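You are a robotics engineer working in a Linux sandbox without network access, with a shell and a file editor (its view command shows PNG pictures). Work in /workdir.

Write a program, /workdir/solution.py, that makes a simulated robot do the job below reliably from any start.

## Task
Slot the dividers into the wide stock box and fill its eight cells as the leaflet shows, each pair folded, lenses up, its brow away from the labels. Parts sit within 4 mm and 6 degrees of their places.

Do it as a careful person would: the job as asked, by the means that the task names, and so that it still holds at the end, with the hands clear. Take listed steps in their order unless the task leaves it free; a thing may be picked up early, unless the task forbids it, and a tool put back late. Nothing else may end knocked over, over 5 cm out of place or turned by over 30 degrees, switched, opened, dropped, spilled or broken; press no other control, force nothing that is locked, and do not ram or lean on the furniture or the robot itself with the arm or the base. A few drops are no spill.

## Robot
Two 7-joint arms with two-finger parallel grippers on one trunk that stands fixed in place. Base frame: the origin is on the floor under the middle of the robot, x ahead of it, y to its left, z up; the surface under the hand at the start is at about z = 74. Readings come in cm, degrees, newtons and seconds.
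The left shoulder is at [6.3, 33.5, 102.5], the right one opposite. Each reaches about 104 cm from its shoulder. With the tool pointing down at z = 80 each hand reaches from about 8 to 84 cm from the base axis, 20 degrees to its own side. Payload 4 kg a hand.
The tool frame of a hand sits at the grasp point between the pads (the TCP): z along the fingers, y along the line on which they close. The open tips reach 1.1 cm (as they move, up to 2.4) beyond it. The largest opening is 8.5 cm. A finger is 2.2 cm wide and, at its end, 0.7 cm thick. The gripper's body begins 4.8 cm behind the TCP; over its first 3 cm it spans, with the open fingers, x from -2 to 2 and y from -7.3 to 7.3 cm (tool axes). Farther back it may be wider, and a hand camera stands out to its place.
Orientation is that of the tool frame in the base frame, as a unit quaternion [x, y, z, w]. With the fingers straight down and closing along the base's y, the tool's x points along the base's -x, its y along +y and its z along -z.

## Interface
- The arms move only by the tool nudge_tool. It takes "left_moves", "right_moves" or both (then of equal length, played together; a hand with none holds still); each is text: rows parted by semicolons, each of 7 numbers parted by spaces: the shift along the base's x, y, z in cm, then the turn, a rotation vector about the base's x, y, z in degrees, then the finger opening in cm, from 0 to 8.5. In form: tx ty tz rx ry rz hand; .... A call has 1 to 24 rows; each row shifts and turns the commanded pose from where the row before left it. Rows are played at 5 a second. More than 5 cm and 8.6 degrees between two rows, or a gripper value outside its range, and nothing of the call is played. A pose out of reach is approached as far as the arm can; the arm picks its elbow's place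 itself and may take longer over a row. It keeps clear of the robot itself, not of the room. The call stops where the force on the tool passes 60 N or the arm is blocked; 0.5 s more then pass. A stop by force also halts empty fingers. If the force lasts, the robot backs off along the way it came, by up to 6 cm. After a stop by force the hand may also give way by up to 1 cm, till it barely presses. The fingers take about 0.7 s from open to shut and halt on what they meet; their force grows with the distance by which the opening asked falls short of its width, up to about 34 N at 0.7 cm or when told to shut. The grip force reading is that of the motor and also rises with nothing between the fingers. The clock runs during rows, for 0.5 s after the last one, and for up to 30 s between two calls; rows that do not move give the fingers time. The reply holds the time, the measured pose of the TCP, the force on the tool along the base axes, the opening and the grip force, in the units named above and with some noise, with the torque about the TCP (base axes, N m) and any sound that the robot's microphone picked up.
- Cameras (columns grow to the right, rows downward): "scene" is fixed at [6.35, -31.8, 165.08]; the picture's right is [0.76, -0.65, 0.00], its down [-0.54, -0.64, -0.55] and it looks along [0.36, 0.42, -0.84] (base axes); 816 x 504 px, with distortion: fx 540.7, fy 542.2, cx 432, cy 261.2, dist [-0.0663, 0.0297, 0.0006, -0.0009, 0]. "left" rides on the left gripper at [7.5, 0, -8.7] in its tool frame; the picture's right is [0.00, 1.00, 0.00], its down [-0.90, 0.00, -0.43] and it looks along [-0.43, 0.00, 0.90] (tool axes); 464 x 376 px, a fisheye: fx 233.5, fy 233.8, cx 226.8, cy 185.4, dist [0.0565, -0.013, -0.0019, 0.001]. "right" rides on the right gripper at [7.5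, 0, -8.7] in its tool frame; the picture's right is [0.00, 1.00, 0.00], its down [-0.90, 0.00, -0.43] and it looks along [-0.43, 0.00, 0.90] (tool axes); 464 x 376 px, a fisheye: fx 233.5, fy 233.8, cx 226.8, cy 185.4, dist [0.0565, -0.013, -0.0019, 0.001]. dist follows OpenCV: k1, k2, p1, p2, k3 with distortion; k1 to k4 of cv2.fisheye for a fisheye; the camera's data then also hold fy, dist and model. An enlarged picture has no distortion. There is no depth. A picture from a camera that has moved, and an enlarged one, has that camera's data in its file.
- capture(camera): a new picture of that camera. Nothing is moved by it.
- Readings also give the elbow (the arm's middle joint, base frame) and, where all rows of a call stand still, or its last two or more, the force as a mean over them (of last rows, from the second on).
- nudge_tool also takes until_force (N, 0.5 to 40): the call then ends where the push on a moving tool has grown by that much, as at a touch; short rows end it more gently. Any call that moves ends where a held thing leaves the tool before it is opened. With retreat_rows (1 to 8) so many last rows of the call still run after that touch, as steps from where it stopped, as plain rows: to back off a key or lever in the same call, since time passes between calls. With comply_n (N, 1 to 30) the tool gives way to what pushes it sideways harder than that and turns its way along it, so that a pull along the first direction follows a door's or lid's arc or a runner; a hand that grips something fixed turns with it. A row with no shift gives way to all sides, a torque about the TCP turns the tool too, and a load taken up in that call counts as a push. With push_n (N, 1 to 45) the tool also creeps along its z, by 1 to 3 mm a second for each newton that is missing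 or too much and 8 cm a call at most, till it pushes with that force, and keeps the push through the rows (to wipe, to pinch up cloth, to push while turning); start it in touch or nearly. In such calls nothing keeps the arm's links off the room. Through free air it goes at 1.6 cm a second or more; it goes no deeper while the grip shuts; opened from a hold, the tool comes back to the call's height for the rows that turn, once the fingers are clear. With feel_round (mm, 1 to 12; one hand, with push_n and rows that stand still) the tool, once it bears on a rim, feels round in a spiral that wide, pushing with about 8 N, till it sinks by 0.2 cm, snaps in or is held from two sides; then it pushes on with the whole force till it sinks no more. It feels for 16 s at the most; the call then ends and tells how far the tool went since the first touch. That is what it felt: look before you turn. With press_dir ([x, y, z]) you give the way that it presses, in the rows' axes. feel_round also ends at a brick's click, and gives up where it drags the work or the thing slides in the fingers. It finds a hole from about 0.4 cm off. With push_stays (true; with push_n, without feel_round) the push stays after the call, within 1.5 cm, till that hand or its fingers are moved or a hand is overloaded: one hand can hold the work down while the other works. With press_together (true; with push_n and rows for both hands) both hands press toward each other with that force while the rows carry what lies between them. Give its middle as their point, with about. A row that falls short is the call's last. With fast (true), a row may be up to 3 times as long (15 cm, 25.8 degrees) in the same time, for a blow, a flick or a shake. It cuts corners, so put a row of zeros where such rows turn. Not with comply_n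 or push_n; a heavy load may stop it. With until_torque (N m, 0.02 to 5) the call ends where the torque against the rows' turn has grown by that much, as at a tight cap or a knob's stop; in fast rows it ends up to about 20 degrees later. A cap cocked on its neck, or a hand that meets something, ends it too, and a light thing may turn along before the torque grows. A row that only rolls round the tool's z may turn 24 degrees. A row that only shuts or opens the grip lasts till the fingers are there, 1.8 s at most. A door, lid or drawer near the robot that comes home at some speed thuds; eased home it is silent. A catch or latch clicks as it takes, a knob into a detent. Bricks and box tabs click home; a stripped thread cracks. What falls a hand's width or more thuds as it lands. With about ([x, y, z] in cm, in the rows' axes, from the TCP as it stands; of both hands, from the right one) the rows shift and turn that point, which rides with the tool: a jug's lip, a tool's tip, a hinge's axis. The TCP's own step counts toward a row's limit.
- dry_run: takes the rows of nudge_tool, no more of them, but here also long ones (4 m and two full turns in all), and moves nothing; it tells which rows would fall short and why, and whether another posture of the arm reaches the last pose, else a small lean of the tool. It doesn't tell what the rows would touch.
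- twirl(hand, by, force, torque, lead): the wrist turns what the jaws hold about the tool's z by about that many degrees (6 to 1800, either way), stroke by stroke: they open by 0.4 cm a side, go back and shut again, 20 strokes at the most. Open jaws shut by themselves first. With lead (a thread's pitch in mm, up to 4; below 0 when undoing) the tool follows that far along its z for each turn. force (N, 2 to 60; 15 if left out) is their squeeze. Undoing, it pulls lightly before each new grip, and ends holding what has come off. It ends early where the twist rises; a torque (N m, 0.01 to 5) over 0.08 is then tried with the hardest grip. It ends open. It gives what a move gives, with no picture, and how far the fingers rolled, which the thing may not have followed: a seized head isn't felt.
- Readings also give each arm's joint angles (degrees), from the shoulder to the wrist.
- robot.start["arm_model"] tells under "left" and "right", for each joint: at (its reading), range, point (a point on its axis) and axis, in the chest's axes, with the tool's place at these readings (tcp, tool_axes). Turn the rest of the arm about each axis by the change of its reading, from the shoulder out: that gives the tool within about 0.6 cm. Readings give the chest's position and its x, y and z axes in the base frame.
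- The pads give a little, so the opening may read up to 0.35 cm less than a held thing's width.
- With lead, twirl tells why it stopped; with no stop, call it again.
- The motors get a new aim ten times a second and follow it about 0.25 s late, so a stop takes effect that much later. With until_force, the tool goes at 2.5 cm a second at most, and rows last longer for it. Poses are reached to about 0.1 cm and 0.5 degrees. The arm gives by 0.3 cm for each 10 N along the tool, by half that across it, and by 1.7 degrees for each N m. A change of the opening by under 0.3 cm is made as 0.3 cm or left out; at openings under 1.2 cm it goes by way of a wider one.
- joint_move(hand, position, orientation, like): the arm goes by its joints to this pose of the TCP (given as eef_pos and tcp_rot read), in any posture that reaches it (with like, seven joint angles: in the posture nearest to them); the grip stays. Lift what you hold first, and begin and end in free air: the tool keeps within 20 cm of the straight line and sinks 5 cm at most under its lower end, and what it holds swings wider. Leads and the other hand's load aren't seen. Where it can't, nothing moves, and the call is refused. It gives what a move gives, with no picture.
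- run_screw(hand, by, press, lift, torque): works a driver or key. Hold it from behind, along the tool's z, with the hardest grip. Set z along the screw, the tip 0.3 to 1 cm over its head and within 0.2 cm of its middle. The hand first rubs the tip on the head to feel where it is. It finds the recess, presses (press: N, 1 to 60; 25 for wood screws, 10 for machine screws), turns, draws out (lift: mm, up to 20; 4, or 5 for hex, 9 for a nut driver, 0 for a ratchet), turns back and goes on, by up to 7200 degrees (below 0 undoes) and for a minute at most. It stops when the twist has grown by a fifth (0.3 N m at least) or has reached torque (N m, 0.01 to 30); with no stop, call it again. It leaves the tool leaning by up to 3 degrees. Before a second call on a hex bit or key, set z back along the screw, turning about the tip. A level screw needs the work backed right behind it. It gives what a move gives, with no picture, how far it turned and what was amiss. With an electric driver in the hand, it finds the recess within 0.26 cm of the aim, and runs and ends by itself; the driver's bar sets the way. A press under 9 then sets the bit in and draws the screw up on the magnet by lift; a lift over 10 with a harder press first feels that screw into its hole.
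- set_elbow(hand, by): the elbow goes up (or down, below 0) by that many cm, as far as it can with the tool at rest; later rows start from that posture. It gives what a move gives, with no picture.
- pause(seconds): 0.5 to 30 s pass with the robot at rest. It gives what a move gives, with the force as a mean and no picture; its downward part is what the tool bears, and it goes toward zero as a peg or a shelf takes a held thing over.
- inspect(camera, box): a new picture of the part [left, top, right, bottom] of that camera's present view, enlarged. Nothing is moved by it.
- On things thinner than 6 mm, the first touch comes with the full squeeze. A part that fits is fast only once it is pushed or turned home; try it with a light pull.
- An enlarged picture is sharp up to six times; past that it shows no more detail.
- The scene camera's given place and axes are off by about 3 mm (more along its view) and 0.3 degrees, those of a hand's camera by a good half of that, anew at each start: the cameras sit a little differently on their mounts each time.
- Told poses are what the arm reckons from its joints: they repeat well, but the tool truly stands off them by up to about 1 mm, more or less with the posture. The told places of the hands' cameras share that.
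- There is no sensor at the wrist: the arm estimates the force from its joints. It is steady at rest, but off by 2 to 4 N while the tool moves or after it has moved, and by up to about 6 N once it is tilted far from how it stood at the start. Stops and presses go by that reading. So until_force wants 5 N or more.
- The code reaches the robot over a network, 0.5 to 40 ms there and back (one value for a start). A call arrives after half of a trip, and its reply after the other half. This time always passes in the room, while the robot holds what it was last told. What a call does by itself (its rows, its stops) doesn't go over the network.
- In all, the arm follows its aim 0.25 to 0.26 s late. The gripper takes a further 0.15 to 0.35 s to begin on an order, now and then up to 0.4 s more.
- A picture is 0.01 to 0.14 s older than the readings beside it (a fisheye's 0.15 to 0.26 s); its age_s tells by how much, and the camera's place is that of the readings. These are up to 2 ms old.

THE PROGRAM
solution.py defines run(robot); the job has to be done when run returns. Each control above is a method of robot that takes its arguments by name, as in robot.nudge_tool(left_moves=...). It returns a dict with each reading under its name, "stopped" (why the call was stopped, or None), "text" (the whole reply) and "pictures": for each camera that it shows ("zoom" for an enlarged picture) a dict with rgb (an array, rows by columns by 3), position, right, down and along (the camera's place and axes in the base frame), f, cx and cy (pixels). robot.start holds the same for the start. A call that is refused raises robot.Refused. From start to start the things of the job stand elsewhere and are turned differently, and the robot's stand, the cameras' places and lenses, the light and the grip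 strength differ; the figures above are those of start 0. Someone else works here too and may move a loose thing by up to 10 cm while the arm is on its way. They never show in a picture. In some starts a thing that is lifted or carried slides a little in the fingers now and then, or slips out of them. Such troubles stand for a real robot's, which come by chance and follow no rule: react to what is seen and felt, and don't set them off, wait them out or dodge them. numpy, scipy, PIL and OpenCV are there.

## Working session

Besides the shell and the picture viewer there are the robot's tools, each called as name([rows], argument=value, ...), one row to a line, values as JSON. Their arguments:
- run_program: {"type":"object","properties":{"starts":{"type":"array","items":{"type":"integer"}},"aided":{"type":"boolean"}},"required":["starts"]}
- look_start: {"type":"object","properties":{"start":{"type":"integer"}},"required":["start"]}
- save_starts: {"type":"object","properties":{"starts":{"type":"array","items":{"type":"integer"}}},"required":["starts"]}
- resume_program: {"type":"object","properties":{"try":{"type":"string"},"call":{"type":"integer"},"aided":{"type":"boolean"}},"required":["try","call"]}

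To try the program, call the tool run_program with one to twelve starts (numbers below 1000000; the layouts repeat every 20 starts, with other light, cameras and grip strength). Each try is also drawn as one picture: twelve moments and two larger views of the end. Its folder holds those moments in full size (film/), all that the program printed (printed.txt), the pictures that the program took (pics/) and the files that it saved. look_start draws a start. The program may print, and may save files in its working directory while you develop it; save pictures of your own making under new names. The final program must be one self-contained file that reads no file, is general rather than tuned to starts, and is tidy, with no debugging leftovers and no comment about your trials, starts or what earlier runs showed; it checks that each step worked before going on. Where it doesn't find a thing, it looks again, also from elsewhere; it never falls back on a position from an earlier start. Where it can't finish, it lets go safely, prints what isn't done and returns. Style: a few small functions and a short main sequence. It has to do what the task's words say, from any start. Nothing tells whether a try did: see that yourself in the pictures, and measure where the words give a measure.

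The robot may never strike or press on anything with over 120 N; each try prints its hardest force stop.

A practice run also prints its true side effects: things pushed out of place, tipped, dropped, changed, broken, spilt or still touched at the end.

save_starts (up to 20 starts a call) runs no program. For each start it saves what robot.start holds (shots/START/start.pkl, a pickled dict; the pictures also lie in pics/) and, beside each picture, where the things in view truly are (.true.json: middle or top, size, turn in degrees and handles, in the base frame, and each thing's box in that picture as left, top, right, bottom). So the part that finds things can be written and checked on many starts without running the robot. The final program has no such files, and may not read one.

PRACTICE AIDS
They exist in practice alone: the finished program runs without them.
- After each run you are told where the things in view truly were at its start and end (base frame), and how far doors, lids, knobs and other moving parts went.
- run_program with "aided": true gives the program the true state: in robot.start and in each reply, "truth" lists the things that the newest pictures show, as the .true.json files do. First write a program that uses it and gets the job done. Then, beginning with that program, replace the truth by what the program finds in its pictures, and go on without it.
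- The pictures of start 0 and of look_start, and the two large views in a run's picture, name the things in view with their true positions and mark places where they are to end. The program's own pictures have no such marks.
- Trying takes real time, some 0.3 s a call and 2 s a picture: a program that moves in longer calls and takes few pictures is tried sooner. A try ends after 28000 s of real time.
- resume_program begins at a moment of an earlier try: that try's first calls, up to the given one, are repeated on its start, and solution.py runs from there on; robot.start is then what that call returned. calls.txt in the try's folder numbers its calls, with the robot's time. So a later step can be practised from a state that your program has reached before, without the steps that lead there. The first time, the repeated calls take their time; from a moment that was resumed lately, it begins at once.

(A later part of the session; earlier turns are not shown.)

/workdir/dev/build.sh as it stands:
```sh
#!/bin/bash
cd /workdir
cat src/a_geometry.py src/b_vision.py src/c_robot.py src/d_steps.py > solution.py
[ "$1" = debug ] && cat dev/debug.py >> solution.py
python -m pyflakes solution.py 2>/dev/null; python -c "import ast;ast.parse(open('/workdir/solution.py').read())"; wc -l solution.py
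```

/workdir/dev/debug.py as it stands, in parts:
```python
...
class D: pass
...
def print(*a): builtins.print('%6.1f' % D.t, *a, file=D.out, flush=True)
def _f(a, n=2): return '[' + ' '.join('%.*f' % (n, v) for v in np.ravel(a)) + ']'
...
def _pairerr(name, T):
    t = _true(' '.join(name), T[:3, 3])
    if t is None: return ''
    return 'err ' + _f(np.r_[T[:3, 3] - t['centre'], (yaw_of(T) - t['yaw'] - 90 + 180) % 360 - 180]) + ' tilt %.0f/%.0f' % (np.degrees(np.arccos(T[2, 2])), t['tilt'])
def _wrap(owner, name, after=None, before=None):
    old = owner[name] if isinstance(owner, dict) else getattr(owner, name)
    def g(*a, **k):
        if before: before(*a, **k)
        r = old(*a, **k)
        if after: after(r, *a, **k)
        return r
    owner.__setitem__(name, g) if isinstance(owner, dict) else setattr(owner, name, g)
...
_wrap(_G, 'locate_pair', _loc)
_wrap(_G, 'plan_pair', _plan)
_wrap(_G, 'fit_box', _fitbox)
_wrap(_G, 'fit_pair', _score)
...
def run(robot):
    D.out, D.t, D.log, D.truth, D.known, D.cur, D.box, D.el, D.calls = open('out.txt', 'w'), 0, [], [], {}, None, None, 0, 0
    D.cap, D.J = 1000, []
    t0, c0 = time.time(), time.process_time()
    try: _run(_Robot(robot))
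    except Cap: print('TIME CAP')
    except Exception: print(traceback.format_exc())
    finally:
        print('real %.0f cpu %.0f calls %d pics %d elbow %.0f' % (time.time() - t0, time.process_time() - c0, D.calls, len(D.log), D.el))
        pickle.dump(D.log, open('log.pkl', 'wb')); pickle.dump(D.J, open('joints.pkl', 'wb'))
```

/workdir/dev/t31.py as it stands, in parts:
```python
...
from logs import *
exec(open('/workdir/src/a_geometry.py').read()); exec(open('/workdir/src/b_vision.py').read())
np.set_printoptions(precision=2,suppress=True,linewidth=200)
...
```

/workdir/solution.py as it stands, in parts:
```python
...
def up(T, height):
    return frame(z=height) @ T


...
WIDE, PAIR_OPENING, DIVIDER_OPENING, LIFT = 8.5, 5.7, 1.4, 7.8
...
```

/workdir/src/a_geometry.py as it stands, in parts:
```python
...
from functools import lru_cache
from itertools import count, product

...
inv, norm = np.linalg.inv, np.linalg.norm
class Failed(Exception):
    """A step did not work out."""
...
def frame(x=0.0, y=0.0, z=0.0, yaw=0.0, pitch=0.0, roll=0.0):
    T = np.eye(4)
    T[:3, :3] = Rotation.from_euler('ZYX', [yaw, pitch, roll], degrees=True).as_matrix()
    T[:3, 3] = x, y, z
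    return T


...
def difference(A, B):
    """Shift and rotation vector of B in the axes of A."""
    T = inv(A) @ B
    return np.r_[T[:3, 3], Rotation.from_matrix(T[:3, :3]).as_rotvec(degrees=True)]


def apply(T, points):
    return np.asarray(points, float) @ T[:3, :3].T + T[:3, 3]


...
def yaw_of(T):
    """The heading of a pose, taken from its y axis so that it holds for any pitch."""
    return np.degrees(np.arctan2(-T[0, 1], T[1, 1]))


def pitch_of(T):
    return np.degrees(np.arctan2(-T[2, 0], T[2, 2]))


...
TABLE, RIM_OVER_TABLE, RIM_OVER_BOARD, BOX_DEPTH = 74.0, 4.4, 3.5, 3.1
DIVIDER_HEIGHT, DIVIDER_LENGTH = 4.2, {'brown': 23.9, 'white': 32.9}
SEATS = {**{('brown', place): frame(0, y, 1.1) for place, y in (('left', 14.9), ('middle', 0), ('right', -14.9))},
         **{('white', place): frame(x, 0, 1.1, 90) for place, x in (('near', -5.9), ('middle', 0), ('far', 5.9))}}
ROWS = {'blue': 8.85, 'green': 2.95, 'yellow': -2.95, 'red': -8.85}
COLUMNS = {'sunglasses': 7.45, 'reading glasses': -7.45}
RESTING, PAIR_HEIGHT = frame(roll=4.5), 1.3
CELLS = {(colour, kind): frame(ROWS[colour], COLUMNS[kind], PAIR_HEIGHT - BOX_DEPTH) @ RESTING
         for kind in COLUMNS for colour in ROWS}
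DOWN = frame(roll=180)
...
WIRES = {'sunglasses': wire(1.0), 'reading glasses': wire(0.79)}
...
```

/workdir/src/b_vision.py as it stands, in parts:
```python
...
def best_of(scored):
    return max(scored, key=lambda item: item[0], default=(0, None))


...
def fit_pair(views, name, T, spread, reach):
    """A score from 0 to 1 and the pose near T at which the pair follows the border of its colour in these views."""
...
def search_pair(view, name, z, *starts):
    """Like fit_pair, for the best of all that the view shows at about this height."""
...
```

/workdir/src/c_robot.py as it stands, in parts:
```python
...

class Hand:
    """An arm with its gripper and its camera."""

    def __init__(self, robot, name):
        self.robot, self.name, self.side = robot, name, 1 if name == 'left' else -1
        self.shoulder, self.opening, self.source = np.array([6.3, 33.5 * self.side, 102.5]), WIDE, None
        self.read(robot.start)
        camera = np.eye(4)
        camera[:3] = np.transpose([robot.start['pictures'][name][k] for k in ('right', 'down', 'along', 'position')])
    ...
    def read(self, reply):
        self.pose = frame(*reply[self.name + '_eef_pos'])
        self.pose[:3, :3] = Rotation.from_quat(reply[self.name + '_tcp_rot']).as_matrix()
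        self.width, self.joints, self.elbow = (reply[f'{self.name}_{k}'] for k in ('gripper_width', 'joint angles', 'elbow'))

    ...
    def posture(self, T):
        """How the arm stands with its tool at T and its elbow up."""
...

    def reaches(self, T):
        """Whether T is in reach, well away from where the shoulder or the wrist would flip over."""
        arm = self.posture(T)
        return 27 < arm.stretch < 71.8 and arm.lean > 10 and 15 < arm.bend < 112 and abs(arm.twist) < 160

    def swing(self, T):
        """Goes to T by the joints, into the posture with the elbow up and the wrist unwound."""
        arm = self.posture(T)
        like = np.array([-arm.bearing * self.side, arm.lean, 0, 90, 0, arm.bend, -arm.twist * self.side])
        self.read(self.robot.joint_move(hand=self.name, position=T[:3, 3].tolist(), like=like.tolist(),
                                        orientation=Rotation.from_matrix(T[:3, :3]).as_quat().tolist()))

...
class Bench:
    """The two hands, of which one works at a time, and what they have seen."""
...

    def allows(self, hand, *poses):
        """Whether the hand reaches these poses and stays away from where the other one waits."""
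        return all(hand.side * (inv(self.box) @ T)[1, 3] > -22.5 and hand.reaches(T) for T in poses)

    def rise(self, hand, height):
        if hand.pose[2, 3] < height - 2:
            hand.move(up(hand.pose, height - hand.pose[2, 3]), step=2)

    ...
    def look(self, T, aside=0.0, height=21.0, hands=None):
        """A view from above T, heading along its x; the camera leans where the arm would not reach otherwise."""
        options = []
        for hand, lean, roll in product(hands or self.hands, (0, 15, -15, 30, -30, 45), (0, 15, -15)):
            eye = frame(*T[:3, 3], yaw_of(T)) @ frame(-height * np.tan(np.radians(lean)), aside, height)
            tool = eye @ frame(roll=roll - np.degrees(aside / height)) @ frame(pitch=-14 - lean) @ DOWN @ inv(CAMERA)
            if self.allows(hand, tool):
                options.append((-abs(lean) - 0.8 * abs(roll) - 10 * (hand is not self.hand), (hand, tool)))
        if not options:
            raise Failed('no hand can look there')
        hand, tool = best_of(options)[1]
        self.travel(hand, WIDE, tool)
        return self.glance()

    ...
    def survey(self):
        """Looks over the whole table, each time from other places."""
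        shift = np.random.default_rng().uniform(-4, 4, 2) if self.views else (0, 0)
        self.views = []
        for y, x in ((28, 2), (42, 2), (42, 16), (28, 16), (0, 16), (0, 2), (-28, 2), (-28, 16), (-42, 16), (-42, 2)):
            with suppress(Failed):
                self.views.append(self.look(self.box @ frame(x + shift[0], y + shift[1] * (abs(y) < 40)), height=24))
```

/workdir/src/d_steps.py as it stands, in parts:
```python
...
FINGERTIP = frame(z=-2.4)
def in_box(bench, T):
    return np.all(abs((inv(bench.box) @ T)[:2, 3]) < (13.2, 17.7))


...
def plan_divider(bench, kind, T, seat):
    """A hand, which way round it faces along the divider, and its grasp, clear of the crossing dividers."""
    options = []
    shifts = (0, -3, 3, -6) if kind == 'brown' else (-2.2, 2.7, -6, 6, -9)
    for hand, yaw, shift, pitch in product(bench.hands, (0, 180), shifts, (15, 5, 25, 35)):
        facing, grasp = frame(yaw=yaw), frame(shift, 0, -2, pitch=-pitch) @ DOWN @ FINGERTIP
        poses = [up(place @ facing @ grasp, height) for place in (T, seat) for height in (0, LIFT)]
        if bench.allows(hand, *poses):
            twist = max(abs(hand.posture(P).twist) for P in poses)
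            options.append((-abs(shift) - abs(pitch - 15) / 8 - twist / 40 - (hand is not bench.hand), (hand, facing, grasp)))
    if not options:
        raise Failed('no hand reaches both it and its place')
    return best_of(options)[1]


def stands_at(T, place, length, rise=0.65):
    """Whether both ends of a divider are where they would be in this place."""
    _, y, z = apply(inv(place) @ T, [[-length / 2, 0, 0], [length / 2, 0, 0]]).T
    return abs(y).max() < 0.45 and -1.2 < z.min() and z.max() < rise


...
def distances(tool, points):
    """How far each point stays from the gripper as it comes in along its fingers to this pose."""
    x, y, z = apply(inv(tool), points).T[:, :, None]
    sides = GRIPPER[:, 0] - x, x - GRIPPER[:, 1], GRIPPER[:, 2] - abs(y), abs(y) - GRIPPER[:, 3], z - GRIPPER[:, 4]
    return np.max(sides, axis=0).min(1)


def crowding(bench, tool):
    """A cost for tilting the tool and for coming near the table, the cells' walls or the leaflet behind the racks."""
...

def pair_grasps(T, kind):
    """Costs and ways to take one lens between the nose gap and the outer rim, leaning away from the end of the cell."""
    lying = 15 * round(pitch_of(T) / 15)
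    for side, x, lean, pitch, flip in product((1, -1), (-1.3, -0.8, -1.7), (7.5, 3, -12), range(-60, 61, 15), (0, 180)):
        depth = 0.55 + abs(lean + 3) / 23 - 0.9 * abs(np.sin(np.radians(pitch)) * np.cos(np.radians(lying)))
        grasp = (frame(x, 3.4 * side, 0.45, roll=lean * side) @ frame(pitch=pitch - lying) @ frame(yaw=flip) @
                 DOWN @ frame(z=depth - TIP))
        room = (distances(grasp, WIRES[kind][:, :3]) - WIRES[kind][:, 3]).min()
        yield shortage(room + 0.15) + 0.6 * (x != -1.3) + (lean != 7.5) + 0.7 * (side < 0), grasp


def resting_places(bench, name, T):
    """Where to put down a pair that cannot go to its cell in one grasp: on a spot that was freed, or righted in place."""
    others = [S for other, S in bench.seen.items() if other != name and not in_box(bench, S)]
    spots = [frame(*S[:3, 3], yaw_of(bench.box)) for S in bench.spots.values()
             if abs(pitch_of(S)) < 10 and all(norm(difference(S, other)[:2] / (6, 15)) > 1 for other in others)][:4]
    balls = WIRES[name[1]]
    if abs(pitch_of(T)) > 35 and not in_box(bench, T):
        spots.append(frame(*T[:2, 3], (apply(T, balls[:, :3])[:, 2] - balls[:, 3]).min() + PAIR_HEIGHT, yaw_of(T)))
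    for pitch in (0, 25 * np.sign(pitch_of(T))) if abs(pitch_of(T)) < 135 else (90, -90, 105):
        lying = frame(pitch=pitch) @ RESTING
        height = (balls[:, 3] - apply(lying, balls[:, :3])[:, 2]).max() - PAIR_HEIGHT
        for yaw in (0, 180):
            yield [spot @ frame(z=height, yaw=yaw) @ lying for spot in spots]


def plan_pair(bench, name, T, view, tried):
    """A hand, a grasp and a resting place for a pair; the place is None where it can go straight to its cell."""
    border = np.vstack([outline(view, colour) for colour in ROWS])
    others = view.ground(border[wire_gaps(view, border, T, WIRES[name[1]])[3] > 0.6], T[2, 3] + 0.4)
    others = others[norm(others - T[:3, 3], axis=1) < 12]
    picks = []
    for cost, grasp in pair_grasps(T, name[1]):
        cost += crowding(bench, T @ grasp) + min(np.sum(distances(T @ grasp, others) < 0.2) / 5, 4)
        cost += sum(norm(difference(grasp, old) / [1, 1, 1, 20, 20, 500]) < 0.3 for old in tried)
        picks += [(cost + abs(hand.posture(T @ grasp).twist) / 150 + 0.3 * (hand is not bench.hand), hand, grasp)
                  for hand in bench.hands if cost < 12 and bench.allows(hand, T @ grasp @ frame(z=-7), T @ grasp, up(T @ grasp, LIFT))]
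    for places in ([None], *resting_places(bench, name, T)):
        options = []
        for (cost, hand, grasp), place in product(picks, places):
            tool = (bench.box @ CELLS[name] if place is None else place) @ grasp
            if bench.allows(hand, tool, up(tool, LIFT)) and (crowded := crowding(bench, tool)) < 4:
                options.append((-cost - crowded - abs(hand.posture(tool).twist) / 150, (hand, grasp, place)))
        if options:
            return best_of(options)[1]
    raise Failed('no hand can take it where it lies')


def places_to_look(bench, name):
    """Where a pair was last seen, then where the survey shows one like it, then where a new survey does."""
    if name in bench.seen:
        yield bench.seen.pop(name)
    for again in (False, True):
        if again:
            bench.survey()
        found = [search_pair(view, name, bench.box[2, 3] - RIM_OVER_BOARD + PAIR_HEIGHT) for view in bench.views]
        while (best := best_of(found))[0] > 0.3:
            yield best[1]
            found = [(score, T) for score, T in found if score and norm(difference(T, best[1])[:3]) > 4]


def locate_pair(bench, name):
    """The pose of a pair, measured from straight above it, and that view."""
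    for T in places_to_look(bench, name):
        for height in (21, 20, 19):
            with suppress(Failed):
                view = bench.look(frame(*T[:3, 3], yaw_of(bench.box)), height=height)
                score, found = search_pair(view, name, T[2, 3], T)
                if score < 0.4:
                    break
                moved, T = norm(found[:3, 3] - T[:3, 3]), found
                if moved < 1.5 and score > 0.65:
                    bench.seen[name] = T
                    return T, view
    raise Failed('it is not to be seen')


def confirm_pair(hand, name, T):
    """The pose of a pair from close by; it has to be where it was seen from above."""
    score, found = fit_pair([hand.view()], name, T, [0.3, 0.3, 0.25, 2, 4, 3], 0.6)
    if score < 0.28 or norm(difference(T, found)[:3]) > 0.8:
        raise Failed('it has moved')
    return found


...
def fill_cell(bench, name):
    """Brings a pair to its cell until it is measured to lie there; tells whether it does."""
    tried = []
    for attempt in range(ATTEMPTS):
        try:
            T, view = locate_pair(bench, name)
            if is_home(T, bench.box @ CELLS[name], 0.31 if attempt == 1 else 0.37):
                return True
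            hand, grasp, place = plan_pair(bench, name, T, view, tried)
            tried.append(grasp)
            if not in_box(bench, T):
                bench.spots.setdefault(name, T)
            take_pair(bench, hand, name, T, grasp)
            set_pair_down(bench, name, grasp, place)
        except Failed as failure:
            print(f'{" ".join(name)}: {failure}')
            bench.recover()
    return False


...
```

```bash
cd /workdir; python - <<'E'
p='src/d_steps.py'; s=open(p).read()
a=s.index('def resting_places('); b=s.index('def plan_pair(')
s=s[:a]+'''def resting_places(bench, name, T):
    """Where to put down a pair that cannot go to its cell in one grasp: on a freed spot, or righted where it lies."""
    balls, spine = WIRES[name[1]], np.outer(np.linspace(-5, 5, 5), [0, 1, 0])
    others = [bench.seen[other] if other in bench.seen else next(sightings(bench, other), bench.box)
              for other in CELLS if other != name]
    taken = cKDTree(np.vstack([apply(S, spine) for S in others]))
    spots = [frame(*S[:3, 3], yaw_of(bench.box)) for S in bench.spots.values() if abs(pitch_of(S)) < 10]
    if abs(pitch_of(T)) > 35 and not in_box(bench, T):
        spots.append(frame(*T[:2, 3], (apply(T, balls[:, :3])[:, 2] - balls[:, 3]).min() + PAIR_HEIGHT, yaw_of(T)))
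    pitches = (0, 25 * np.sign(pitch_of(T))) if abs(pitch_of(T)) < 135 else (90, -90, 105)
    for pitch, yaw in product(pitches, (0, 180, 135, -135, 90, -90)):
        lying = frame(pitch=pitch) @ RESTING
        height = (balls[:, 3] - apply(lying, balls[:, :3])[:, 2]).max() - PAIR_HEIGHT
        places = [spot @ frame(z=height, yaw=yaw) @ lying for spot in spots]
        yield [place for place in places if taken.query(apply(place, spine))[0].min() > 6.5]


'''+s[b:]
s=s.replace("for places in ([None], *resting_places(bench, name, T)):","for places in chain([[None]], resting_places(bench, name, T)):")
a=s.index('def places_to_look('); b=s.index('def locate_pair(')
s=s[:a]+'''def sightings(bench, name):
    """Where the survey shows a pair like this one, the clearest first."""
    found = [search_pair(view, name, bench.box[2, 3] - RIM_OVER_BOARD + PAIR_HEIGHT) for view in bench.views]
    while (best := best_of(found))[0] > 0.3:
        yield best[1]
        found = [(score, T) for score, T in found if score and norm(difference(T, best[1])[:3]) > 4]


def places_to_look(bench, name):
    if name in bench.seen:
        yield bench.seen.pop(name)
    yield from sightings(bench, name)
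    bench.survey()
    yield from sightings(bench, name)


'''+s[b:]
s=s.replace('''def confirm_pair(''','''def range_pair(bench, name, T, view):
    """The pose of a pair with a second view from aside, since one view tells its height poorly."""
    second = bench.look(frame(*T[:3, 3], yaw_of(bench.box)), -10 * np.sign((inv(bench.box) @ T)[1, 3]), 19)
    score, found = fit_pair([view, second], name, T, [1.5, 1.5, 1.5, 5, 4, 5], 1.2)
    if score < 0.35:
        raise Failed('it has moved')
    return found


def confirm_pair(''')
s=s.replace('''            hand, grasp, place = plan_pair(bench, name, T, view, tried)
''','''            T = range_pair(bench, name, T, view)
            hand, grasp, place = plan_pair(bench, name, T, view, tried)
''')
open(p,'w').write(s)
p='src/a_geometry.py'; s=open(p).read()
s=s.replace('import count, product','import chain, count, product'); open(p,'w').write(s)
p='dev/debug.py'; s=open(p).read()
s=s.replace("_wrap(_G, 'plan_pair', _plan)","_wrap(_G, 'plan_pair', _plan)\n_wrap(_G, 'range_pair', lambda r, b, n, T, v: print('  range %.2f' % D.score, _f(difference(T, r)), _pairerr(n, r)))")
open(p,'w').write(s)
E
cat > dev/plan.py <<'E'
import sys, json, glob, pickle
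for f in ('a_geometry','b_vision','c_robot','d_steps'): exec(open('/workdir/src/%s.py'%f).read())
class R: pass
def load(n):
    r=R(); r.start=pickle.load(open(f'/workdir/shots/{n}/start.pkl','rb')); b=Bench(r)
    th={}
    for f in glob.glob(f'/workdir/shots/{n}/pics/*.true.json'):
        d=json.load(open(f)); d=d['things'] if isinstance(d,dict) and 'things' in d else d
        for t in d: th[(t['name'],tuple(t['centre']))]=t
    th=list(th.values()); bx=min([t for t in th if t['name']=='white divider'],key=lambda t:t['centre'][0])
    b.box=frame(*bx['centre'][:2],78.4,(bx['yaw']+45)%90-45)@frame(-14.6)
    return b,th
outline=lambda v,c: np.zeros((1,6))
class V:
    def ground(s,b,z): return np.zeros((0,3))
wire_gaps=lambda *a:[np.zeros(4)]*4
def look(b,T,*a,**k):
    got=[]
    b.travel=lambda h,o,tool:got.append((h,tool)); b.glance=lambda:None
    try:
        b.look(T,*a,**k); h,tool=got[0]; b.hand=h; d=inv(frame(*T[:3,3],yaw_of(T)))@tool@DOWN
        return '%s%+d%s'%(h.name[0],-round(pitch_of(d))-14,'r' if abs(d[2,1])>.1 and not a else '')
    except Failed: return 'NONE'
if __name__=='__main__':
  for n in map(int,sys.argv[2:]):
    b,th=load(n); print(n,'box',b.box[:2,3].round(),round(yaw_of(b.box)))
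    if 'l' in sys.argv[1]:
        print('  calib',[look(b,b.box@frame(x,y*h.side),height=z,hands=[h]) for h in b.hands for x,y,z in ((9,4,20),(2,0,22))],'survey',*[look(b,b.box@frame(x,y),height=24) for y, x in ((28, 2), (42, 2), (42, 16), (28, 16), (0, 16), (0, 2), (-28, 2), (-28, 16), (-42, 16), (-42, 2))],
        'cells',*[look(b,b.box@frame(ROWS[c],COLUMNS[k],-1.8)) for c,k in CELLS])
    if 'd' in sys.argv[1]:
        s=' '
        for (kind,place),T in zip(SEATS,[frame(2.5,y,.7) for y in (-38.4,-41.9,-45.4)]+[frame(x,0,.7,90) for x in (14.6,17.7,20.8)]):
            T=b.box@T; S=b.box@SEATS[kind,place]; L=DIVIDER_LENGTH[kind]
            try:
                h,f,g=plan_divider(b,kind,T,S); b.hand=h
                o=-b.box[:3,0] if kind=='white' else b.box[:3,1]
                sd=np.sign((T@f)[:3,1]@o); s2=np.sign((S@f)[:3,1]@o)*(-1 if place=='right' else 1)
                s+=' | %s y%d s%.0f p%.0f '%(h.name[0],yaw_of(f),(g@inv(FINGERTIP))[0,3],-pitch_of(g@DOWN))+' '.join([look(b,T@f@frame(L/2),sd*10,20,[h]),look(b,T@f,0,20,[h]),look(b,S@f,s2*10,20),look(b,S@f,0,20)])
            except Failed: s+=' | FAIL'
        print(s)
    if 'p' in sys.argv[1]:
        s=' '; P={}
        for name in CELLS:
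            t=[t for t in th if t['name']==' '.join(name)]
            if t: t=t[0]; P[name]=frame(*t['centre'],t['yaw']+90)@(RESTING if t['tilt']<20 else frame(pitch=66)@RESTING)
        b.seen=dict(P)
        for name,T in P.items():
            try:
                F=frame(*T[:3,3],yaw_of(b.box)); l=look(b,F)+' '+look(b,F,-10*np.sign((inv(b.box)@T)[1,3]),19)
                h,g,p=plan_pair(b,name,T,V(),[]); b.hand=h; b.spots[name]=T; b.seen[name]=b.box@CELLS[name]
                s+=' | %s %s y%+d p%d%s'%(l,h.name[0],np.sign(g[1,3]),np.degrees(np.arctan2(g[0,2],-g[2,2])),'' if p is None else ' STAGE %s y%d p%d'%((inv(b.box)@p)[:2,3].round(),yaw_of(inv(b.box)@p),pitch_of(p)))
            except Failed: s+=' | FAIL'
        print(s)
E
python dev/plan.py ld $(seq 0 19)
```

```text
0 box [46. 14.] 0
  calib ['r+0', 'r+0', 'l+0', 'l+0'] survey l+0r l+0 l+0 l+0 l+0 l+0 r+0 r+0 r+0 r+0r cells r+0 r+0 r+0 r+0 r+0 r+0 r+0 r+0
  | r y0 s-6 p5 r+0 r+0 l+0 l+0 | r y0 s0 p5 r+0 r+0 l+0 l+0 | r y0 s0 p5 r+0 r+0 l+0 l+0 | l y180 s-2 p15 l+0 l+0 l-30 l+0 | l y180 s-2 p15 l+0 l+0 r+0 l+0 | l y180 s-2 p15 l+0 l+0 r+0 l+0
1 box [50. -1.] 0
  calib ['r+0', 'r+0', 'l+0', 'l+0'] survey l+0 l+0 l+0 l+0 l+0 l+0 r+0 r+0 r+0 r+0 cells r+0 r+0 r+0 r+0 r+0 r+0 r+0 r+0
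  | r y0 s0 p5 r+0 r+0 l+0 l+0 | r y0 s0 p5 r+0 r+0 r+0 r+0 | r y0 s0 p15 r+0 r+0 r+0 r+0 | r y0 s-2 p15 r+0 r+0 l+0 l+0 | l y180 s-2 p15 l+0 l+0 r+0 r+0 | r y0 s-2 p15 r+0 r+0 l+0 l+0
2 box [36.  4.] 0
  calib ['r+0', 'r+0', 'l+0', 'l+0'] survey l-30 l-15 l+0 l+0 l+0 l+0 r-15r r+0 r+0 r-15r cells r+0 r+0 r+0 r+0 r+0 r+0 r+0 r+0
  | r y0 s3 p5 r+0 r-15 r+0 r+0 | r y0 s3 p5 r+0 r-15 r+0 r+0 | r y0 s0 p5 r+0 r-15 l+0 l+0 | l y180 s3 p15 l+0 l+0 l-15 l+0 | l y180 s-2 p15 l+0 l+0 l-15 l+0 | l y180 s-2 p15 l+0 l+0 l+0 l+0
3 box [36. -1.] 0
  calib ['r+0', 'r+0', 'l+0', 'l+0'] survey l-15r l-15r l+0 l+0 l+0 l+0 r-15r r+0 r+0 r-15r cells r+0 r+0 r+0 r+0 r+0 r+0 r+0 r+0
  | r y0 s3 p5 r+0 r-15 r+0 r+0 | r y0 s0 p5 r+0 r-15 r+0 r+0 | r y0 s0 p5 r+0 r+0 r-15 l+0 | l y180 s-2 p15 l+0 l+0 l-15 l+0 | l y180 s-2 p15 l+0 l+0 l+0 l+0 | l y180 s-2 p15 l+0 l+0 l+0 l+0
4 box [45. -2.] 12
  calib ['r+0', 'r+0', 'l+0', 'l+0'] survey l-15 l-15r l+0 l+0 l+0 l+0 r+0 r+0 r+0 r+0 cells r+0 r+0 r+0 r+0 r+0 r+0 r+0 r+0
  | r y0 s0 p15 r+0 r+0 r+0 r+0 | r y0 s0 p15 r+0 r+0 r+0 r+0 | r y0 s0 p5 r+0 r+0 r+0 r+0 | r y0 s-2 p15 r+0 r+0 r-15 r+0 | r y0 s-2 p15 r+0 r+0 r+0 r+0 | r y0 s-2 p15 r+0 r+0 r+0 r+0
5 box [50. -6.] 0
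  calib ['r+0', 'r+0', 'l+0', 'l+0'] survey l+0 l+0 l+0 l+0 l+0 l+0 r+0 r+0 r+0 r+0 cells r+0 r+0 r+0 r+0 r+0 r+0 r+0 r+0
  | r y0 s0 p15 r+0 r+0 r+0 r+0 | r y0 s0 p15 r+0 r+0 r+0 r+0 | r y0 s0 p5 r+0 r+0 r+0 r+0 | r y0 s-2 p15 r+0 r+0 r+0 r+0 | r y0 s-2 p15 r+0 r+0 l+0 l+0 | r y0 s-2 p15 r+0 r+0 l+0 r+0
6 box [46.  4.] 0
  calib ['r+0', 'r+0', 'l+0', 'l+0'] survey l+0r l+0 l+0 l+0 l+0 l+0 r+0 r+0 r+0 r+0r cells r+0 r+0 r+0 r+0 r+0 r+0 r+0 r+0
  | r y0 s0 p5 r+0 r+0 l+0 l+0 | r y0 s0 p5 r+0 r+0 r+0 r+0 | r y0 s0 p5 r+0 r+0 l+0 l+0 | l y180 s-2 p15 l+0 l+0 l-15 l+0 | l y180 s-2 p15 l+0 l+0 r+0 r+0 | r y0 s-2 p15 r+0 r+0 l+0 l+0
7 box [46.  9.] 0
  calib ['r+0', 'r+0', 'l+0', 'l+0'] survey l+0r l+0 l+0 l+0 l+0 l+0 r+0 r+0 r+0 r-15 cells r+0 r+0 r+0 r+0 r+0 r+0 r+0 r+0
  | r y0 s0 p5 r+0 r+0 l+0 l+0 | r y0 s0 p5 r+0 r+0 r+0 r+0 | r y0 s0 p5 r+0 r+0 l+0 l+0 | l y180 s-2 p15 l+0 l+0 l-15 l+0 | l y180 s-2 p15 l+0 l+0 l+0 l+0 | l y180 s-2 p15 l+0 l+0 r+0 l+0
8 box [46.  9.] 0
  calib ['r+0', 'r+0', 'l+0', 'l+0'] survey l+0r l+0 l+0 l+0 l+0 l+0 r+0 r+0 r+0 r-15 cells r+0 r+0 r+0 r+0 r+0 r+0 r+0 r+0
  | r y0 s0 p5 r+0 r+0 l+0 l+0 | r y0 s0 p5 r+0 r+0 r+0 r+0 | r y0 s0 p5 r+0 r+0 l+0 l+0 | l y180 s-2 p15 l+0 l+0 l-15 l+0 | l y180 s-2 p15 l+0 l+0 l+0 l+0 | l y180 s-2 p15 l+0 l+0 r+0 l+0
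9 box [50. -1.] 0
  calib ['r+0', 'r+0', 'l+0', 'l+0'] survey l+0 l+0 l+0 l+0 l+0 l+0 r+0 r+0 r+0 r+0 cells r+0 r+0 r+0 r+0 r+0 r+0 r+0 r+0
  | r y0 s0 p5 r+0 r+0 l+0 l+0 | r y0 s0 p5 r+0 r+0 r+0 r+0 | r y0 s0 p15 r+0 r+0 r+0 r+0 | r y0 s-2 p15 r+0 r+0 l+0 l+0 | l y180 s-2 p15 l+0 l+0 r+0 r+0 | r y0 s-2 p15 r+0 r+0 l+0 l+0
10 box [46. -1.] 0
  calib ['r+0', 'r+0', 'l+0', 'l+0'] survey l+0r l+0r l+0 l+0 l+0 l+0 r+0r r+0 r+0 r+0 cells r+0 r+0 r+0 r+0 r+0 r+0 r+0 r+0
  | r y0 s0 p5 r+0 r+0 l+0 l+0 | r y0 s0 p5 r+0 r+0 r+0 r+0 | r y0 s0 p5 r+0 r+0 r+0 r+0 | r y0 s-2 p15 r+0 r+0 r+0 r+0 | r y0 s-2 p15 r+0 r+0 l+0 l+0 | l y180 s-2 p15 l+0 l+0 r+0 r+0
11 box [55. 14.] 0
  calib ['r+0', 'r+0', 'l+0', 'l+0'] survey l+0 l+0 l+0 l+0 l+0 l+0 r+0 r+0 r+0 r+0 cells l+0 l+0 l+0 l+0 l+0 l+0 l+0 l+0
  | FAIL | r y0 s0 p15 r+0 r+0 l+0 l+0 | r y0 s0 p15 r+0 r+0 r+0 r+0 | l y180 s-2 p15 l+0 l+0 r+0 l+0 | l y180 s-2 p15 l+0 l+0 r+0 l+0 | l y180 s-2 p25 l+0 l+0 r+0 l+0
12 box [40.  4.] 0
  calib ['r+0', 'r+0', 'l+0', 'l+0'] survey l-15 l-15 l+0 l+0 l+0 l+0 r-15 r+0 r+0 r-15 cells r+0 r+0 r+0 r+0 r+0 r+0 r+0 r+0
  | r y0 s0 p5 r+0 r-15 r+15 r+0 | r y0 s0 p5 r+0 r+0 r+0 r+0 | r y0 s0 p5 r+0 r+0 l+0 l+0 | l y180 s-2 p15 l+0 l+0 l-15 l+0 | l y180 s-2 p15 l+0 l+0 l-15 l+0 | l y180 s-2 p15 l+0 l+0 r+0 r+0
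13 box [46. -1.] 0
  calib ['r+0', 'r+0', 'l+0', 'l+0'] survey l+0r l+0r l+0 l+0 l+0 l+0 r+0r r+0 r+0 r+0 cells r+0 r+0 r+0 r+0 r+0 r+0 r+0 r+0
  | r y0 s0 p5 r+0 r+0 l+0 l+0 | r y0 s0 p5 r+0 r+0 r+0 r+0 | r y0 s0 p5 r+0 r+0 r+0 r+0 | r y0 s-2 p15 r+0 r+0 r+0 r+0 | r y0 s-2 p15 r+0 r+0 l+0 l+0 | l y180 s-2 p15 l+0 l+0 r+0 r+0
14 box [36.  4.] 0
  calib ['r+0', 'r+0', 'l+0', 'l+0'] survey l-30 l-15 l+0 l+0 l+0 l+0 r-15r r+0 r+0 r-15r cells r+0 r+0 r+0 r+0 r+0 r+0 r+0 r+0
  | r y0 s3 p5 r+0 r-15 r+0 r+0 | r y0 s3 p5 r+0 r-15 r+0 r+0 | r y0 s0 p5 r+0 r-15 l+0 l+0 | l y180 s3 p15 l+0 l+0 l-15 l+0 | l y180 s-2 p15 l+0 l+0 l-15 l+0 | l y180 s-2 p15 l+0 l+0 l+0 l+0
15 box [50. -7.] 12
  calib ['r+0', 'r+0', 'l+0', 'l+0'] survey l+0 l-15 l+0 l+0 l+0 l+0 r+0 r+0 r+0 r+0 cells r+0 r+0 r+0 r+0 r+0 r+0 r+0 r+0
  | r y0 s0 p15 r+0 r+0 r+0 r+0 | r y0 s0 p15 r+0 r+0 r+0 r+0 | r y0 s0 p5 r+0 r+0 r+0 r+0 | r y0 s-2 p15 r+0 r+0 r+0 r+0 | r y0 s-2 p15 r+0 r+0 r+0 r+0 | r y0 s-2 p15 r+0 r+0 r+0 r+0
16 box [55.  4.] 0
  calib ['r+0', 'r+0', 'l+0', 'l+0'] survey l+0 l+0 l+0 l+0 l+0 l+0 r+0 r+0 r+0 r+0 cells r+0 r+0 r+0 r+0 r+0 r+0 r+0 r+0
  | r y0 s0 p15 r+0 r+0 l+0 l+0 | r y0 s0 p15 r+0 r+0 r+0 r+0 | r y0 s0 p15 r+0 r+0 r+0 r+0 | r y0 s-2 p15 r+0 r+0 l+0 l+0 | l y180 s-2 p15 l+0 l+0 r+0 l+0 | l y180 s-2 p35 l+0 l+0 r+0 l+0
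17 box [46. -1.] 0
  calib ['r+0', 'r+0', 'l+0', 'l+0'] survey l+0r l+0r l+0 l+0 l+0 l+0 r+0r r+0 r+0 r+0 cells r+0 r+0 r+0 r+0 r+0 r+0 r+0 r+0
  | r y0 s0 p5 r+0 r+0 l+0 l+0 | r y0 s0 p5 r+0 r+0 r+0 r+0 | r y0 s0 p5 r+0 r+0 r+0 r+0 | r y0 s-2 p15 r+0 r+0 r+0 r+0 | r y0 s-2 p15 r+0 r+0 l+0 l+0 | l y180 s-2 p15 l+0 l+0 r+0 r+0
18 box [40.  9.] 0
  calib ['r+0', 'r+0', 'l+0', 'l+0'] survey l-15 l+0r l+0 l+0 l+0 l+0 r+0r r+0 r+0 r-15 cells r+0 r+0 r+0 r+0 r+0 r+0 r+0 r+0
  | r y0 s0 p5 r+0 r+0 l+0 r+0 | r y0 s0 p5 r+0 r-15 r+0 r+0 | r y0 s0 p5 r+0 r+0 l+0 l+0 | l y180 s-2 p15 l+0 l+0 l-30 l+0 | l y180 s-2 p15 l+0 l+0 l-15 l+0 | l y180 s-2 p15 l+0 l+0 r+0 r+0
19 box [50.  9.] 0
  calib ['r+0', 'r+0', 'l+0', 'l+0'] survey l+0 l+0 l+0 l+0 l+0 l+0 r+0 r+0 r+0 r+0 cells r+0 r+0 r+0 r+0 r+0 r+0 r+0 r+0
  | r y0 s3 p15 r+0 r+0 l+0 l+0 | r y0 s0 p5 r+0 r+0 r+0 r+0 | r y0 s0 p5 r+0 r+0 r+0 r+0 | r y0 s-2 p15 r+0 r+0 r+0 r+0 | r y0 s-2 p15 r+0 r+0 r+0 r+0 | l y180 s-2 p15 l+0 l+0 r+0 l+0
```

```bash
cd /workdir; python - <<'E'
import sys; sys.argv=['x']; __name__='x'
exec(open('/workdir/dev/plan.py').read())
print({tuple(np.round(pickle.load(open(f'/workdir/shots/{n}/start.pkl','rb'))['chest position'],0)) for n in range(20)})
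b,th=load(11); h=b.hands[0]; T=b.box@frame(2.5,-38.4,.7); S=b.box@SEATS['brown','left']
for shift,pitch in product((-3,-6,-9),(10,15,20,25)):
    g=frame(shift, 0, -2, pitch=-pitch) @ DOWN @ FINGERTIP
    print(shift,pitch,[np.round(h.posture(up(P@g,z))[::3],1).tolist() for P in (T,S) for z in (0,LIFT)])
E
grep -A8 'brown divider left' runs/013_start11/out.txt | head -12 | cut -c1-160;  grep -A8 'brown divider left' runs/015_start31/out.txt | head -12 | cut -c1-160; python dev/plan.py p $(seq 0 19)
```

```text
{(np.float64(-0.0), np.float64(-0.0), np.float64(102.0))}
-3 10 [[44.4, 25.2], [46.4, 37.4], [74.5, 90.6], [75.7, 96.4]]
-3 15 [[41.6, 16.3], [43.6, 29.1], [72.9, 79.8], [74.1, 93.7]]
-3 20 [[38.8, 7.9], [40.7, 20.7], [71.5, 70.3], [72.6, 81.1]]
-3 25 [[36.0, -6.9], [37.9, 12.5], [70.1, 64.1], [71.1, 72.9]]
-6 10 [[41.5, 21.8], [43.6, 34.9], [72.9, 82.8], [74.2, 96.9]]
-6 15 [[38.7, 13.1], [40.8, 26.7], [71.4, 73.1], [72.6, 84.6]]
-6 20 [[35.9, 5.7], [38.0, 18.5], [70.0, 66.6], [71.2, 76.0]]
-6 25 [[33.1, -9.6], [35.2, 10.8], [68.8, 61.7], [69.8, 70.1]]
-9 10 [[38.7, 18.5], [40.9, 32.5], [71.4, 75.8], [72.7, 87.8]]
-9 15 [[35.8, 10.0], [38.1, 24.5], [70.0, 69.1], [71.3, 79.1]]
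-9 20 [[33.0, -5.3], [35.3, 16.5], [68.7, 63.9], [69.9, 73.0]]
-9 25 [[30.3, -12.9], [32.5, 9.7], [67.6, 60.0], [68.6, 68.2]]
  55.9 == brown divider left call 35
  55.9   plan right yaw 0 grasp [-1.38 0.00 -0.03]
  63.7     ends [-0.00 -0.06 -0.00 -0.23] True
  63.7   divider at [2.74 -38.35 0.70] yaw -0.1 pitch -0.0 from rough [-1.86 -0.15 0.00] err [-0.08 -0.03 0.10] true top 79.1 tilt 0 box 
  78.8     stop call 47 right [54.03, 28.93, 81.28] F [-2.1, -2.0, 2.1] w 0.29 row 12 (right hand): the force on the tool change
  80.0     stop call 48 right [54.04, 28.92, 81.28] F [-2.2, -1.7, 0.6] w 0.29 row 2 (right hand): the force on the tool changed
  80.0     feel left 1.45 w 0.29
  80.0 left brown divider: it did not go down
  88.8     feel left 0.29 w 0.29
0 box [46. 14.] 0
  | l+0 l+0 l y+1 p0 | r+0 r+0 r y+1 p0 | l-15 r+0 l y+1 p0 | r+0 r+0 r y+1 p0 | r+0 r+0 r y+1 p0 | l+0 l+0 l y+1 p0 | r+0 r+0 r y+1 p0 | l+0 l+0 l y+1 p0
1 box [50. -1.] 0
  | l+0 l+0 l y+1 p0 | r+0 r+0 r y+1 p0 | l+0 l+0 l y+1 p0 | r+0 r+0 r y+1 p0 | r+0 r+0 r y+1 p0 | l+0 l+0 l y+1 p0 | r+0 r+0 r y+1 p0 | l+0 l+0 l y+1 p-15
2 box [36.  4.] 0
  | l+0 l+0 l y+1 p0 | r-15 r+0 r y+1 p-15 | l-30 l+0 l y+1 p-15 | r+0 r+0 r y+1 p0 | r-30 r+0 r y+1 p-15 | l-15 l+0 l y+1 p0 | r+0 r+0 r y+1 p0 | l+0 l+0 l y+1 p0
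3 box [36. -1.] 0
  | l+0 l+0 l y+1 p0 | r-15 r+0 r y+1 p0 | l-30 l+0 l y+1 p-15 | r+0 r+0 r y+1 p0 | r-30 r+0 r y+1 p-15 | l-15 l+0 l y+1 p0 | r+0 r+0 r y+1 p0 | l+0 l+0 l y+1 p0
4 box [45. -2.] 12
  | l+0 l+0 l y+1 p0 | r+0 r+0 r y+1 p0 | l+0r l+0 l y+1 p0 | r+0 r+0 r y+1 p0 | r+0 r+0 r y+1 p0 | l+0 l+0 l y+1 p0 | r+0 r+0 r y+1 p0 | l+0 l+0 l y+1 p0
5 box [50. -6.] 0
  | l+0 l+0 l y+1 p0 | r+0 r+0 r y+1 p0 | l+0 l+0 l y+1 p0 | r+0 r+0 r y+1 p0 | r+0 r+0 r y+1 p0 | l+0 l+0 l y+1 p0 | r+0 r+0 r y+1 p0 | l+0 l+0 l y+1 p0
6 box [46.  4.] 0
  | l+0 l+0 l y+1 p0 | r+0 r+0 r y+1 p0 | l-15 l+0 l y+1 p0 | r+0 r+0 r y+1 p0 | r+0r r+0 r y+1 p0 | l+0 l+0 l y+1 p0 | r+0 r+0 r y+1 p0 | l+0 l+0 l y+1 p0
7 box [46.  9.] 0
  | l+0 l+0 l y+1 p0 | r+0 r+0 r y+1 p0 | l-15 l+0 l y+1 p0 | r+0 r+0 r y+1 p0 | r+0 r+0 r y+1 p0 | l+0 l+0 l y+1 p0 | r+0 r+0 r y+1 p0 | l+0 l+0 l y+1 p0
8 box [46.  9.] 0
  | l+0 l+0 l y+1 p0 | r+0 r+0 r y+1 p0 | l-15 l+0 l y+1 p0 | r+0 r+0 r y+1 p0 | r+0 r+0 r y+1 p0 | l+0 l+0 l y+1 p0 | r+0 r+0 r y+1 p0 | l+0 l+0 l y+1 p0
9 box [50. -1.] 0
  | l+0 l+0 l y+1 p0 | r+0 r+0 r y+1 p0 | l+0 l+0 l y+1 p0 | r+0 r+0 r y+1 p0 | r+0 r+0 r y+1 p0 | l+0 l+0 l y+1 p0 | r+0 r+0 r y+1 p0 | l+0 l+0 l y+1 p0
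10 box [46. -1.] 0
  | l+0 l+0 l y+1 p0 | r+0 r+0 r y+1 p0 | l-15 l+0 l y+1 p0 | r+0 r+0 r y+1 p0 | r-15 r+0 r y+1 p0 | l+0 l+0 l y+1 p0 | r+0 r+0 r y+1 p0 | l+0 l+0 l y+1 p0
11 box [55. 14.] 0
  | l+0 l+0 l y+1 p0 | r+0 r+0 r y+1 p15 | l+0 l+0 l y+1 p0 | r+0 r+0 r y+1 p0 | r+0 r+0 r y+1 p0 | l+0 l+0 l y+1 p0 | r+0 r+0 r y+1 p0 | l+0 l+0 l y+1 p0 STAGE [ 9. 27.] y0 p0
12 box [40.  4.] 0
  | l+0 l+0 l y+1 p0 | r+0 r+0 r y+1 p0 | l-30 l+0 l y+1 p-15 | r+0 r+0 r y+1 p0 | r-15r r+0 r y+1 p-15 | l+0r l+0 l y+1 p0 | r+0 r+0 r y+1 p0 | l+0 l+0 l y+1 p0
13 box [46. -1.] 0
  | l+0 l+0 l y+1 p0 | r+0 r+0 r y+1 p0 | l-15 l+0 l y+1 p0 | r+0 r+0 r y+1 p0 | r-15 r+0 r y+1 p0 | l+0 l+0 l y+1 p0 | r+0 r+0 r y+1 p0 | l+0 l+0 l y+1 p0
14 box [36.  4.] 0
  | l+0 l+0 l y+1 p0 | r-15 r+0 r y+1 p-15 | l-30 l+0 l y+1 p-15 | r+0 r+0 r y+1 p0 | r-30 r+0 r y+1 p-15 | l-15 l+0 l y+1 p0 | r+0 r+0 r y+1 p0 | l+0 l+0 l y+1 p0
15 box [50. -7.] 12
  | l+0 l+0 l y+1 p0 | r+0 r+0 r y+1 p0 | l+0 l+0 l y+1 p0 | r+0 r+0 r y+1 p0 | r+0 r+0 r y+1 p0 | l+0 l+0 l y+1 p0 | r+0 r+0 r y+1 p0 | l+0 l+0 l y+1 p0
16 box [55.  4.] 0
  | l+0 l+0 l y+1 p0 | r+0 r+0 r y+1 p0 | l+0 l+0 l y+1 p0 | r+0 r+0 r y+1 p0 | r+0 r+0 r y+1 p0 | l+0 l+0 l y+1 p0 | r+0 r+0 r y+1 p0 | l+0 l+0 l y+1 p0
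17 box [46. -1.] 0
  | l+0 l+0 l y+1 p0 | r+0 r+0 r y+1 p0 | l-15 l+0 l y+1 p0 | r+0 r+0 r y+1 p0 | r-15 r+0 r y+1 p0 | l+0 l+0 l y+1 p0 | r+0 r+0 r y+1 p0 | l+0 l+0 l y+1 p60 STAGE [ 0. 27.] y-135 p0
18 box [40.  9.] 0
  | l+0 l+0 l y+1 p0 | r+0 r+0 r y+1 p0 | l-30 r+0 l y+1 p-15 | r+0 r+0 r y+1 p0 | r+0r r+0 r y+1 p-15 | l-15 l+0 l y+1 p0 | r+0 r+0 r y+1 p0 | l+0 l+0 l y+1 p0
19 box [50.  9.] 0
  | l+0 l+0 l y+1 p0 | r+0 r+0 r y+1 p0 | l+0 l+0 l y+1 p0 | r+0 r+0 r y+1 p0 | r+0 r+0 r y+1 p0 | l+0 l+0 l y+1 p0 | r+0 r+0 r y+1 p0 | l+0 l+0 l y+1 p0
```

```bash
cd /workdir; python - <<'E'
p='src/c_robot.py'; s=open(p).read()
a=s.index('    def reaches(self'); b=s.index('    def swing(self')
s=s[:a]+'''    def strain(self, T):
        """0 for an easy pose, and 1 at the end of the reach or short of where the shoulder or the wrist flips."""
        stretch, _, lean, bend, twist = self.posture(T)
        return max(0, (stretch - 70.8) / 2, (28.5 - stretch) / 2, (13 - lean) / 4, (18 - bend) / 9, (bend - 106) / 6,
                   (abs(twist) - 140) / 22)

'''+s[b:]
a=s.index('    def allows(self'); b=s.index('    def rise(self')
s=s[:a]+'''    def strain(self, hand, *poses):
        """A hand's highest strain at these poses; infinite where it can't go, or where the other one waits."""
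        worst = max(hand.strain(T) + (hand.side * (inv(self.box) @ T)[1, 3] < -22.5) for T in poses)
        return worst if worst < 1 else np.inf

'''+s[b:]
s=s.replace('''            if self.allows(hand, tool):
                options.append((-abs(lean) - 0.8 * abs(roll) - 10 * (hand is not self.hand), (hand, tool)))
        if not options:
            raise Failed('no hand can look there')
        hand, tool = best_of(options)[1]
''','''            cost = abs(lean) + 0.8 * abs(roll) + 10 * (hand is not self.hand) + 14 * self.strain(hand, tool)
            options.append((cost, hand, tool))
        hand, tool = cheapest(options, 'no hand can look there')
''')
s=s.replace('''class Hand:''','''def cheapest(options, complaint):
    """The rest of the option that begins with the lowest cost."""
    cost, *rest = min(options, key=lambda option: option[0], default=[np.inf])
    if cost == np.inf:
        raise Failed(complaint)
    return rest


class Hand:''')
open(p,'w').write(s)
p='src/d_steps.py'; s=open(p).read()
a=s.index("        if bench.allows(hand, *poses):"); b=s.index('def stands_at(')
s=s[:a]+'''        cost = abs(shift) + abs(pitch - 15) / 8 + max(abs(hand.posture(P).twist) for P in poses) / 40
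        options.append((cost + (hand is not bench.hand) + 4 * bench.strain(hand, *poses), hand, facing, grasp))
    return cheapest(options, 'no hand reaches both it and its place')


'''+s[b:]
a=s.index("    picks = []"); b=s.index('def sightings(')
s=s[:a]+'''    picks = []
    for cost, grasp in pair_grasps(T, name[1]):
        cost += crowding(bench, T @ grasp) + min(np.sum(distances(T @ grasp, others) < 0.2) / 5, 4)
        cost += sum(norm(difference(grasp, old) / [1, 1, 1, 20, 20, 500]) < 0.3 for old in tried)
        picks += [(cost + effort(bench, hand, T @ grasp), hand, grasp) for hand in bench.hands if cost < 12]
    for places in chain([[None]], resting_places(bench, name, T)):
        options = []
        for (cost, hand, grasp), place in product((pick for pick in picks if pick[0] < np.inf), places):
            tool = (bench.box @ CELLS[name] if place is None else place) @ grasp
            if (cost := cost + effort(bench, hand, tool)) < np.inf and (crowded := crowding(bench, tool)) < 4:
                options.append((cost + crowded, hand, grasp, place))
        if options:
            break
    return cheapest(options, 'no hand can take it where it lies')


'''+s[b:]
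s=s.replace('''def pair_grasps(''','''def effort(bench, hand, tool):
    """A cost for the arm's posture at this pose of the tool, on its way there, and lifted."""
    strain = bench.strain(hand, tool, tool @ frame(z=-7), up(tool, LIFT))
    return 1.5 * strain + abs(hand.posture(tool).twist) / 150 + 0.15 * (hand is not bench.hand)


def pair_grasps(''')
s=s.replace("shifts = (0, -3, 3, -6) if kind == 'brown'","shifts = (0, -3, 3, -6, -8) if kind == 'brown'")
open(p,'w').write(s)
E
time python dev/plan.py dp 0 2 11 16 17 18
```

```text
0 box [46. 14.] 0
  | r y0 s0 p15 r+0 r+0 l+0 l+0 | r y0 s0 p5 r+0 r+0 l+0 l+0 | r y0 s0 p5 r+0 r+0 l+0 l+0 | l y180 s-2 p15 l+0 l+0 l-30 l+0 | l y180 s-2 p15 l+0 l+0 r+0 l+0 | l y180 s-2 p15 l+0 l+0 l+0 l+0
  | l+0 l+0 l y+1 p0 | r+0 r+0 r y+1 p0 | l-15 r+0 l y+1 p0 | r+0 r+0 r y+1 p0 | r+0 r+0 r y+1 p0 | l+0 l+0 l y+1 p0 | r+0 r+0 r y+1 p0 | l+0 l+0 l y+1 p0
2 box [36.  4.] 0
  | r y0 s0 p5 r+0 r-15 r+0 r+0 | r y0 s0 p5 r+0 r-15 r+0 r+0 | r y0 s0 p5 r+0 r-15 l+0 l+0 | l y180 s-2 p5 l+0 l+0 l-15 l+0 | l y180 s-2 p15 l+0 l+0 l-15 l+0 | l y180 s-2 p15 l+0 l+0 l-15 l+0
  | l+0 l+0 l y+1 p0 | r-15 r+0 r y+1 p0 | l-30 l+0 l y+1 p-15 | r+0 r+0 r y+1 p0 | r-30 r+0 r y+1 p-15 | l-15 l+0 l y+1 p0 | r+0 r+0 r y+1 p0 | l+0 l+0 l y+1 p0
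11 box [55. 14.] 0
  | r y0 s-6 p15 r+0 r+0 l+0 l+0 | r y0 s0 p15 r+0 r+0 l+0 l+0 | r y0 s0 p15 r+0 r+0 r+0 r+0 | l y180 s-2 p15 l+0 l+0 l+0 l+0 | l y180 s-2 p15 l+0 l+0 l+0 l+0 | l y180 s-2 p25 l+0 l+0 l+0 l+0
  | l+0 l+0 l y+1 p0 | r+0 r+0 r y+1 p15 | l+0 l+0 l y+1 p0 | r+0 r+0 r y+1 p0 | r+0 r+0 r y+1 p0 | l+0 l+0 l y+1 p0 | r+0 r+0 r y+1 p0 | l+0 l+0 l y+1 p0 STAGE [ 9. 27.] y0 p0
16 box [55.  4.] 0
  | r y0 s0 p15 r+0 r+0 l+0 l+0 | r y0 s0 p15 r+0 r+0 r+0 r+0 | r y0 s0 p15 r+0 r+0 r+0 r+0 | r y0 s-2 p15 r+0 r+0 r+0 r+0 | l y180 s-2 p15 l+0 l+0 l+0 l+0 | l y180 s-2 p35 l+0 l+0 l+0 l+0
  | l+0 l+0 l y+1 p0 | r+0 r+0 r y+1 p0 | l+0 l+0 l y+1 p0 | r+0 r+0 r y+1 p0 | r+0 r+0 r y+1 p0 | l+0 l+0 l y+1 p0 | r+0 r+0 r y+1 p0 | l+0 l+0 l y+1 p0
17 box [46. -1.] 0
  | r y0 s0 p5 r+0 r+0 l+0 l+0 | r y0 s0 p5 r+0 r+0 r+0 r+0 | r y0 s0 p5 r+0 r+0 r+0 r+0 | r y0 s-2 p15 r+0 r+0 r-15 r+0 | r y0 s-2 p15 r+0 r+0 r+0 r+0 | r y0 s-2 p15 r+0 r+0 r+0 r+0
  | l+0 l+0 l y+1 p0 | r+0 r+0 r y+1 p0 | l-15 l+0 l y+1 p0 | r+0 r+0 r y+1 p0 | r-15 r+0 r y+1 p0 | l+0 l+0 l y+1 p0 | r+0 r+0 r y+1 p0 | l+0 l+0 l y+1 p60 STAGE [ 0. 27.] y-135 p0
18 box [40.  9.] 0
  | r y0 s0 p5 r+0 r-15 l+0 r+0 | r y0 s0 p5 r+0 r-15 r+0 r+0 | r y0 s0 p5 r+0 r-15 l+0 l+0 | l y180 s-2 p15 l+0 l+0 l-30 l+0 | l y180 s-2 p15 l+0 l+0 l-15 l+0 | l y180 s-2 p15 l+0 l+0 l+0 l+0
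  | l+0 l+0 l y+1 p0 | r+0 r+0 r y+1 p0 | l-30 r+0 l y+1 p-15 | r+0 r+0 r y+1 p0 | r+0r r+0 r y+1 p-15 | l-15 l+0 l y+1 p0 | r+0 r+0 r y+1 p0 | l+0 l+0 l y+1 p0
real	0m13.340s
user	0m13.419s
sys	0m0.072s
```

```bash
cd /workdir; sed -i 's/D.cap, D.J = 1000/D.cap, D.J = 1100/' dev/debug.py; dev/build.sh debug
```

```text
1125 solution.py
```

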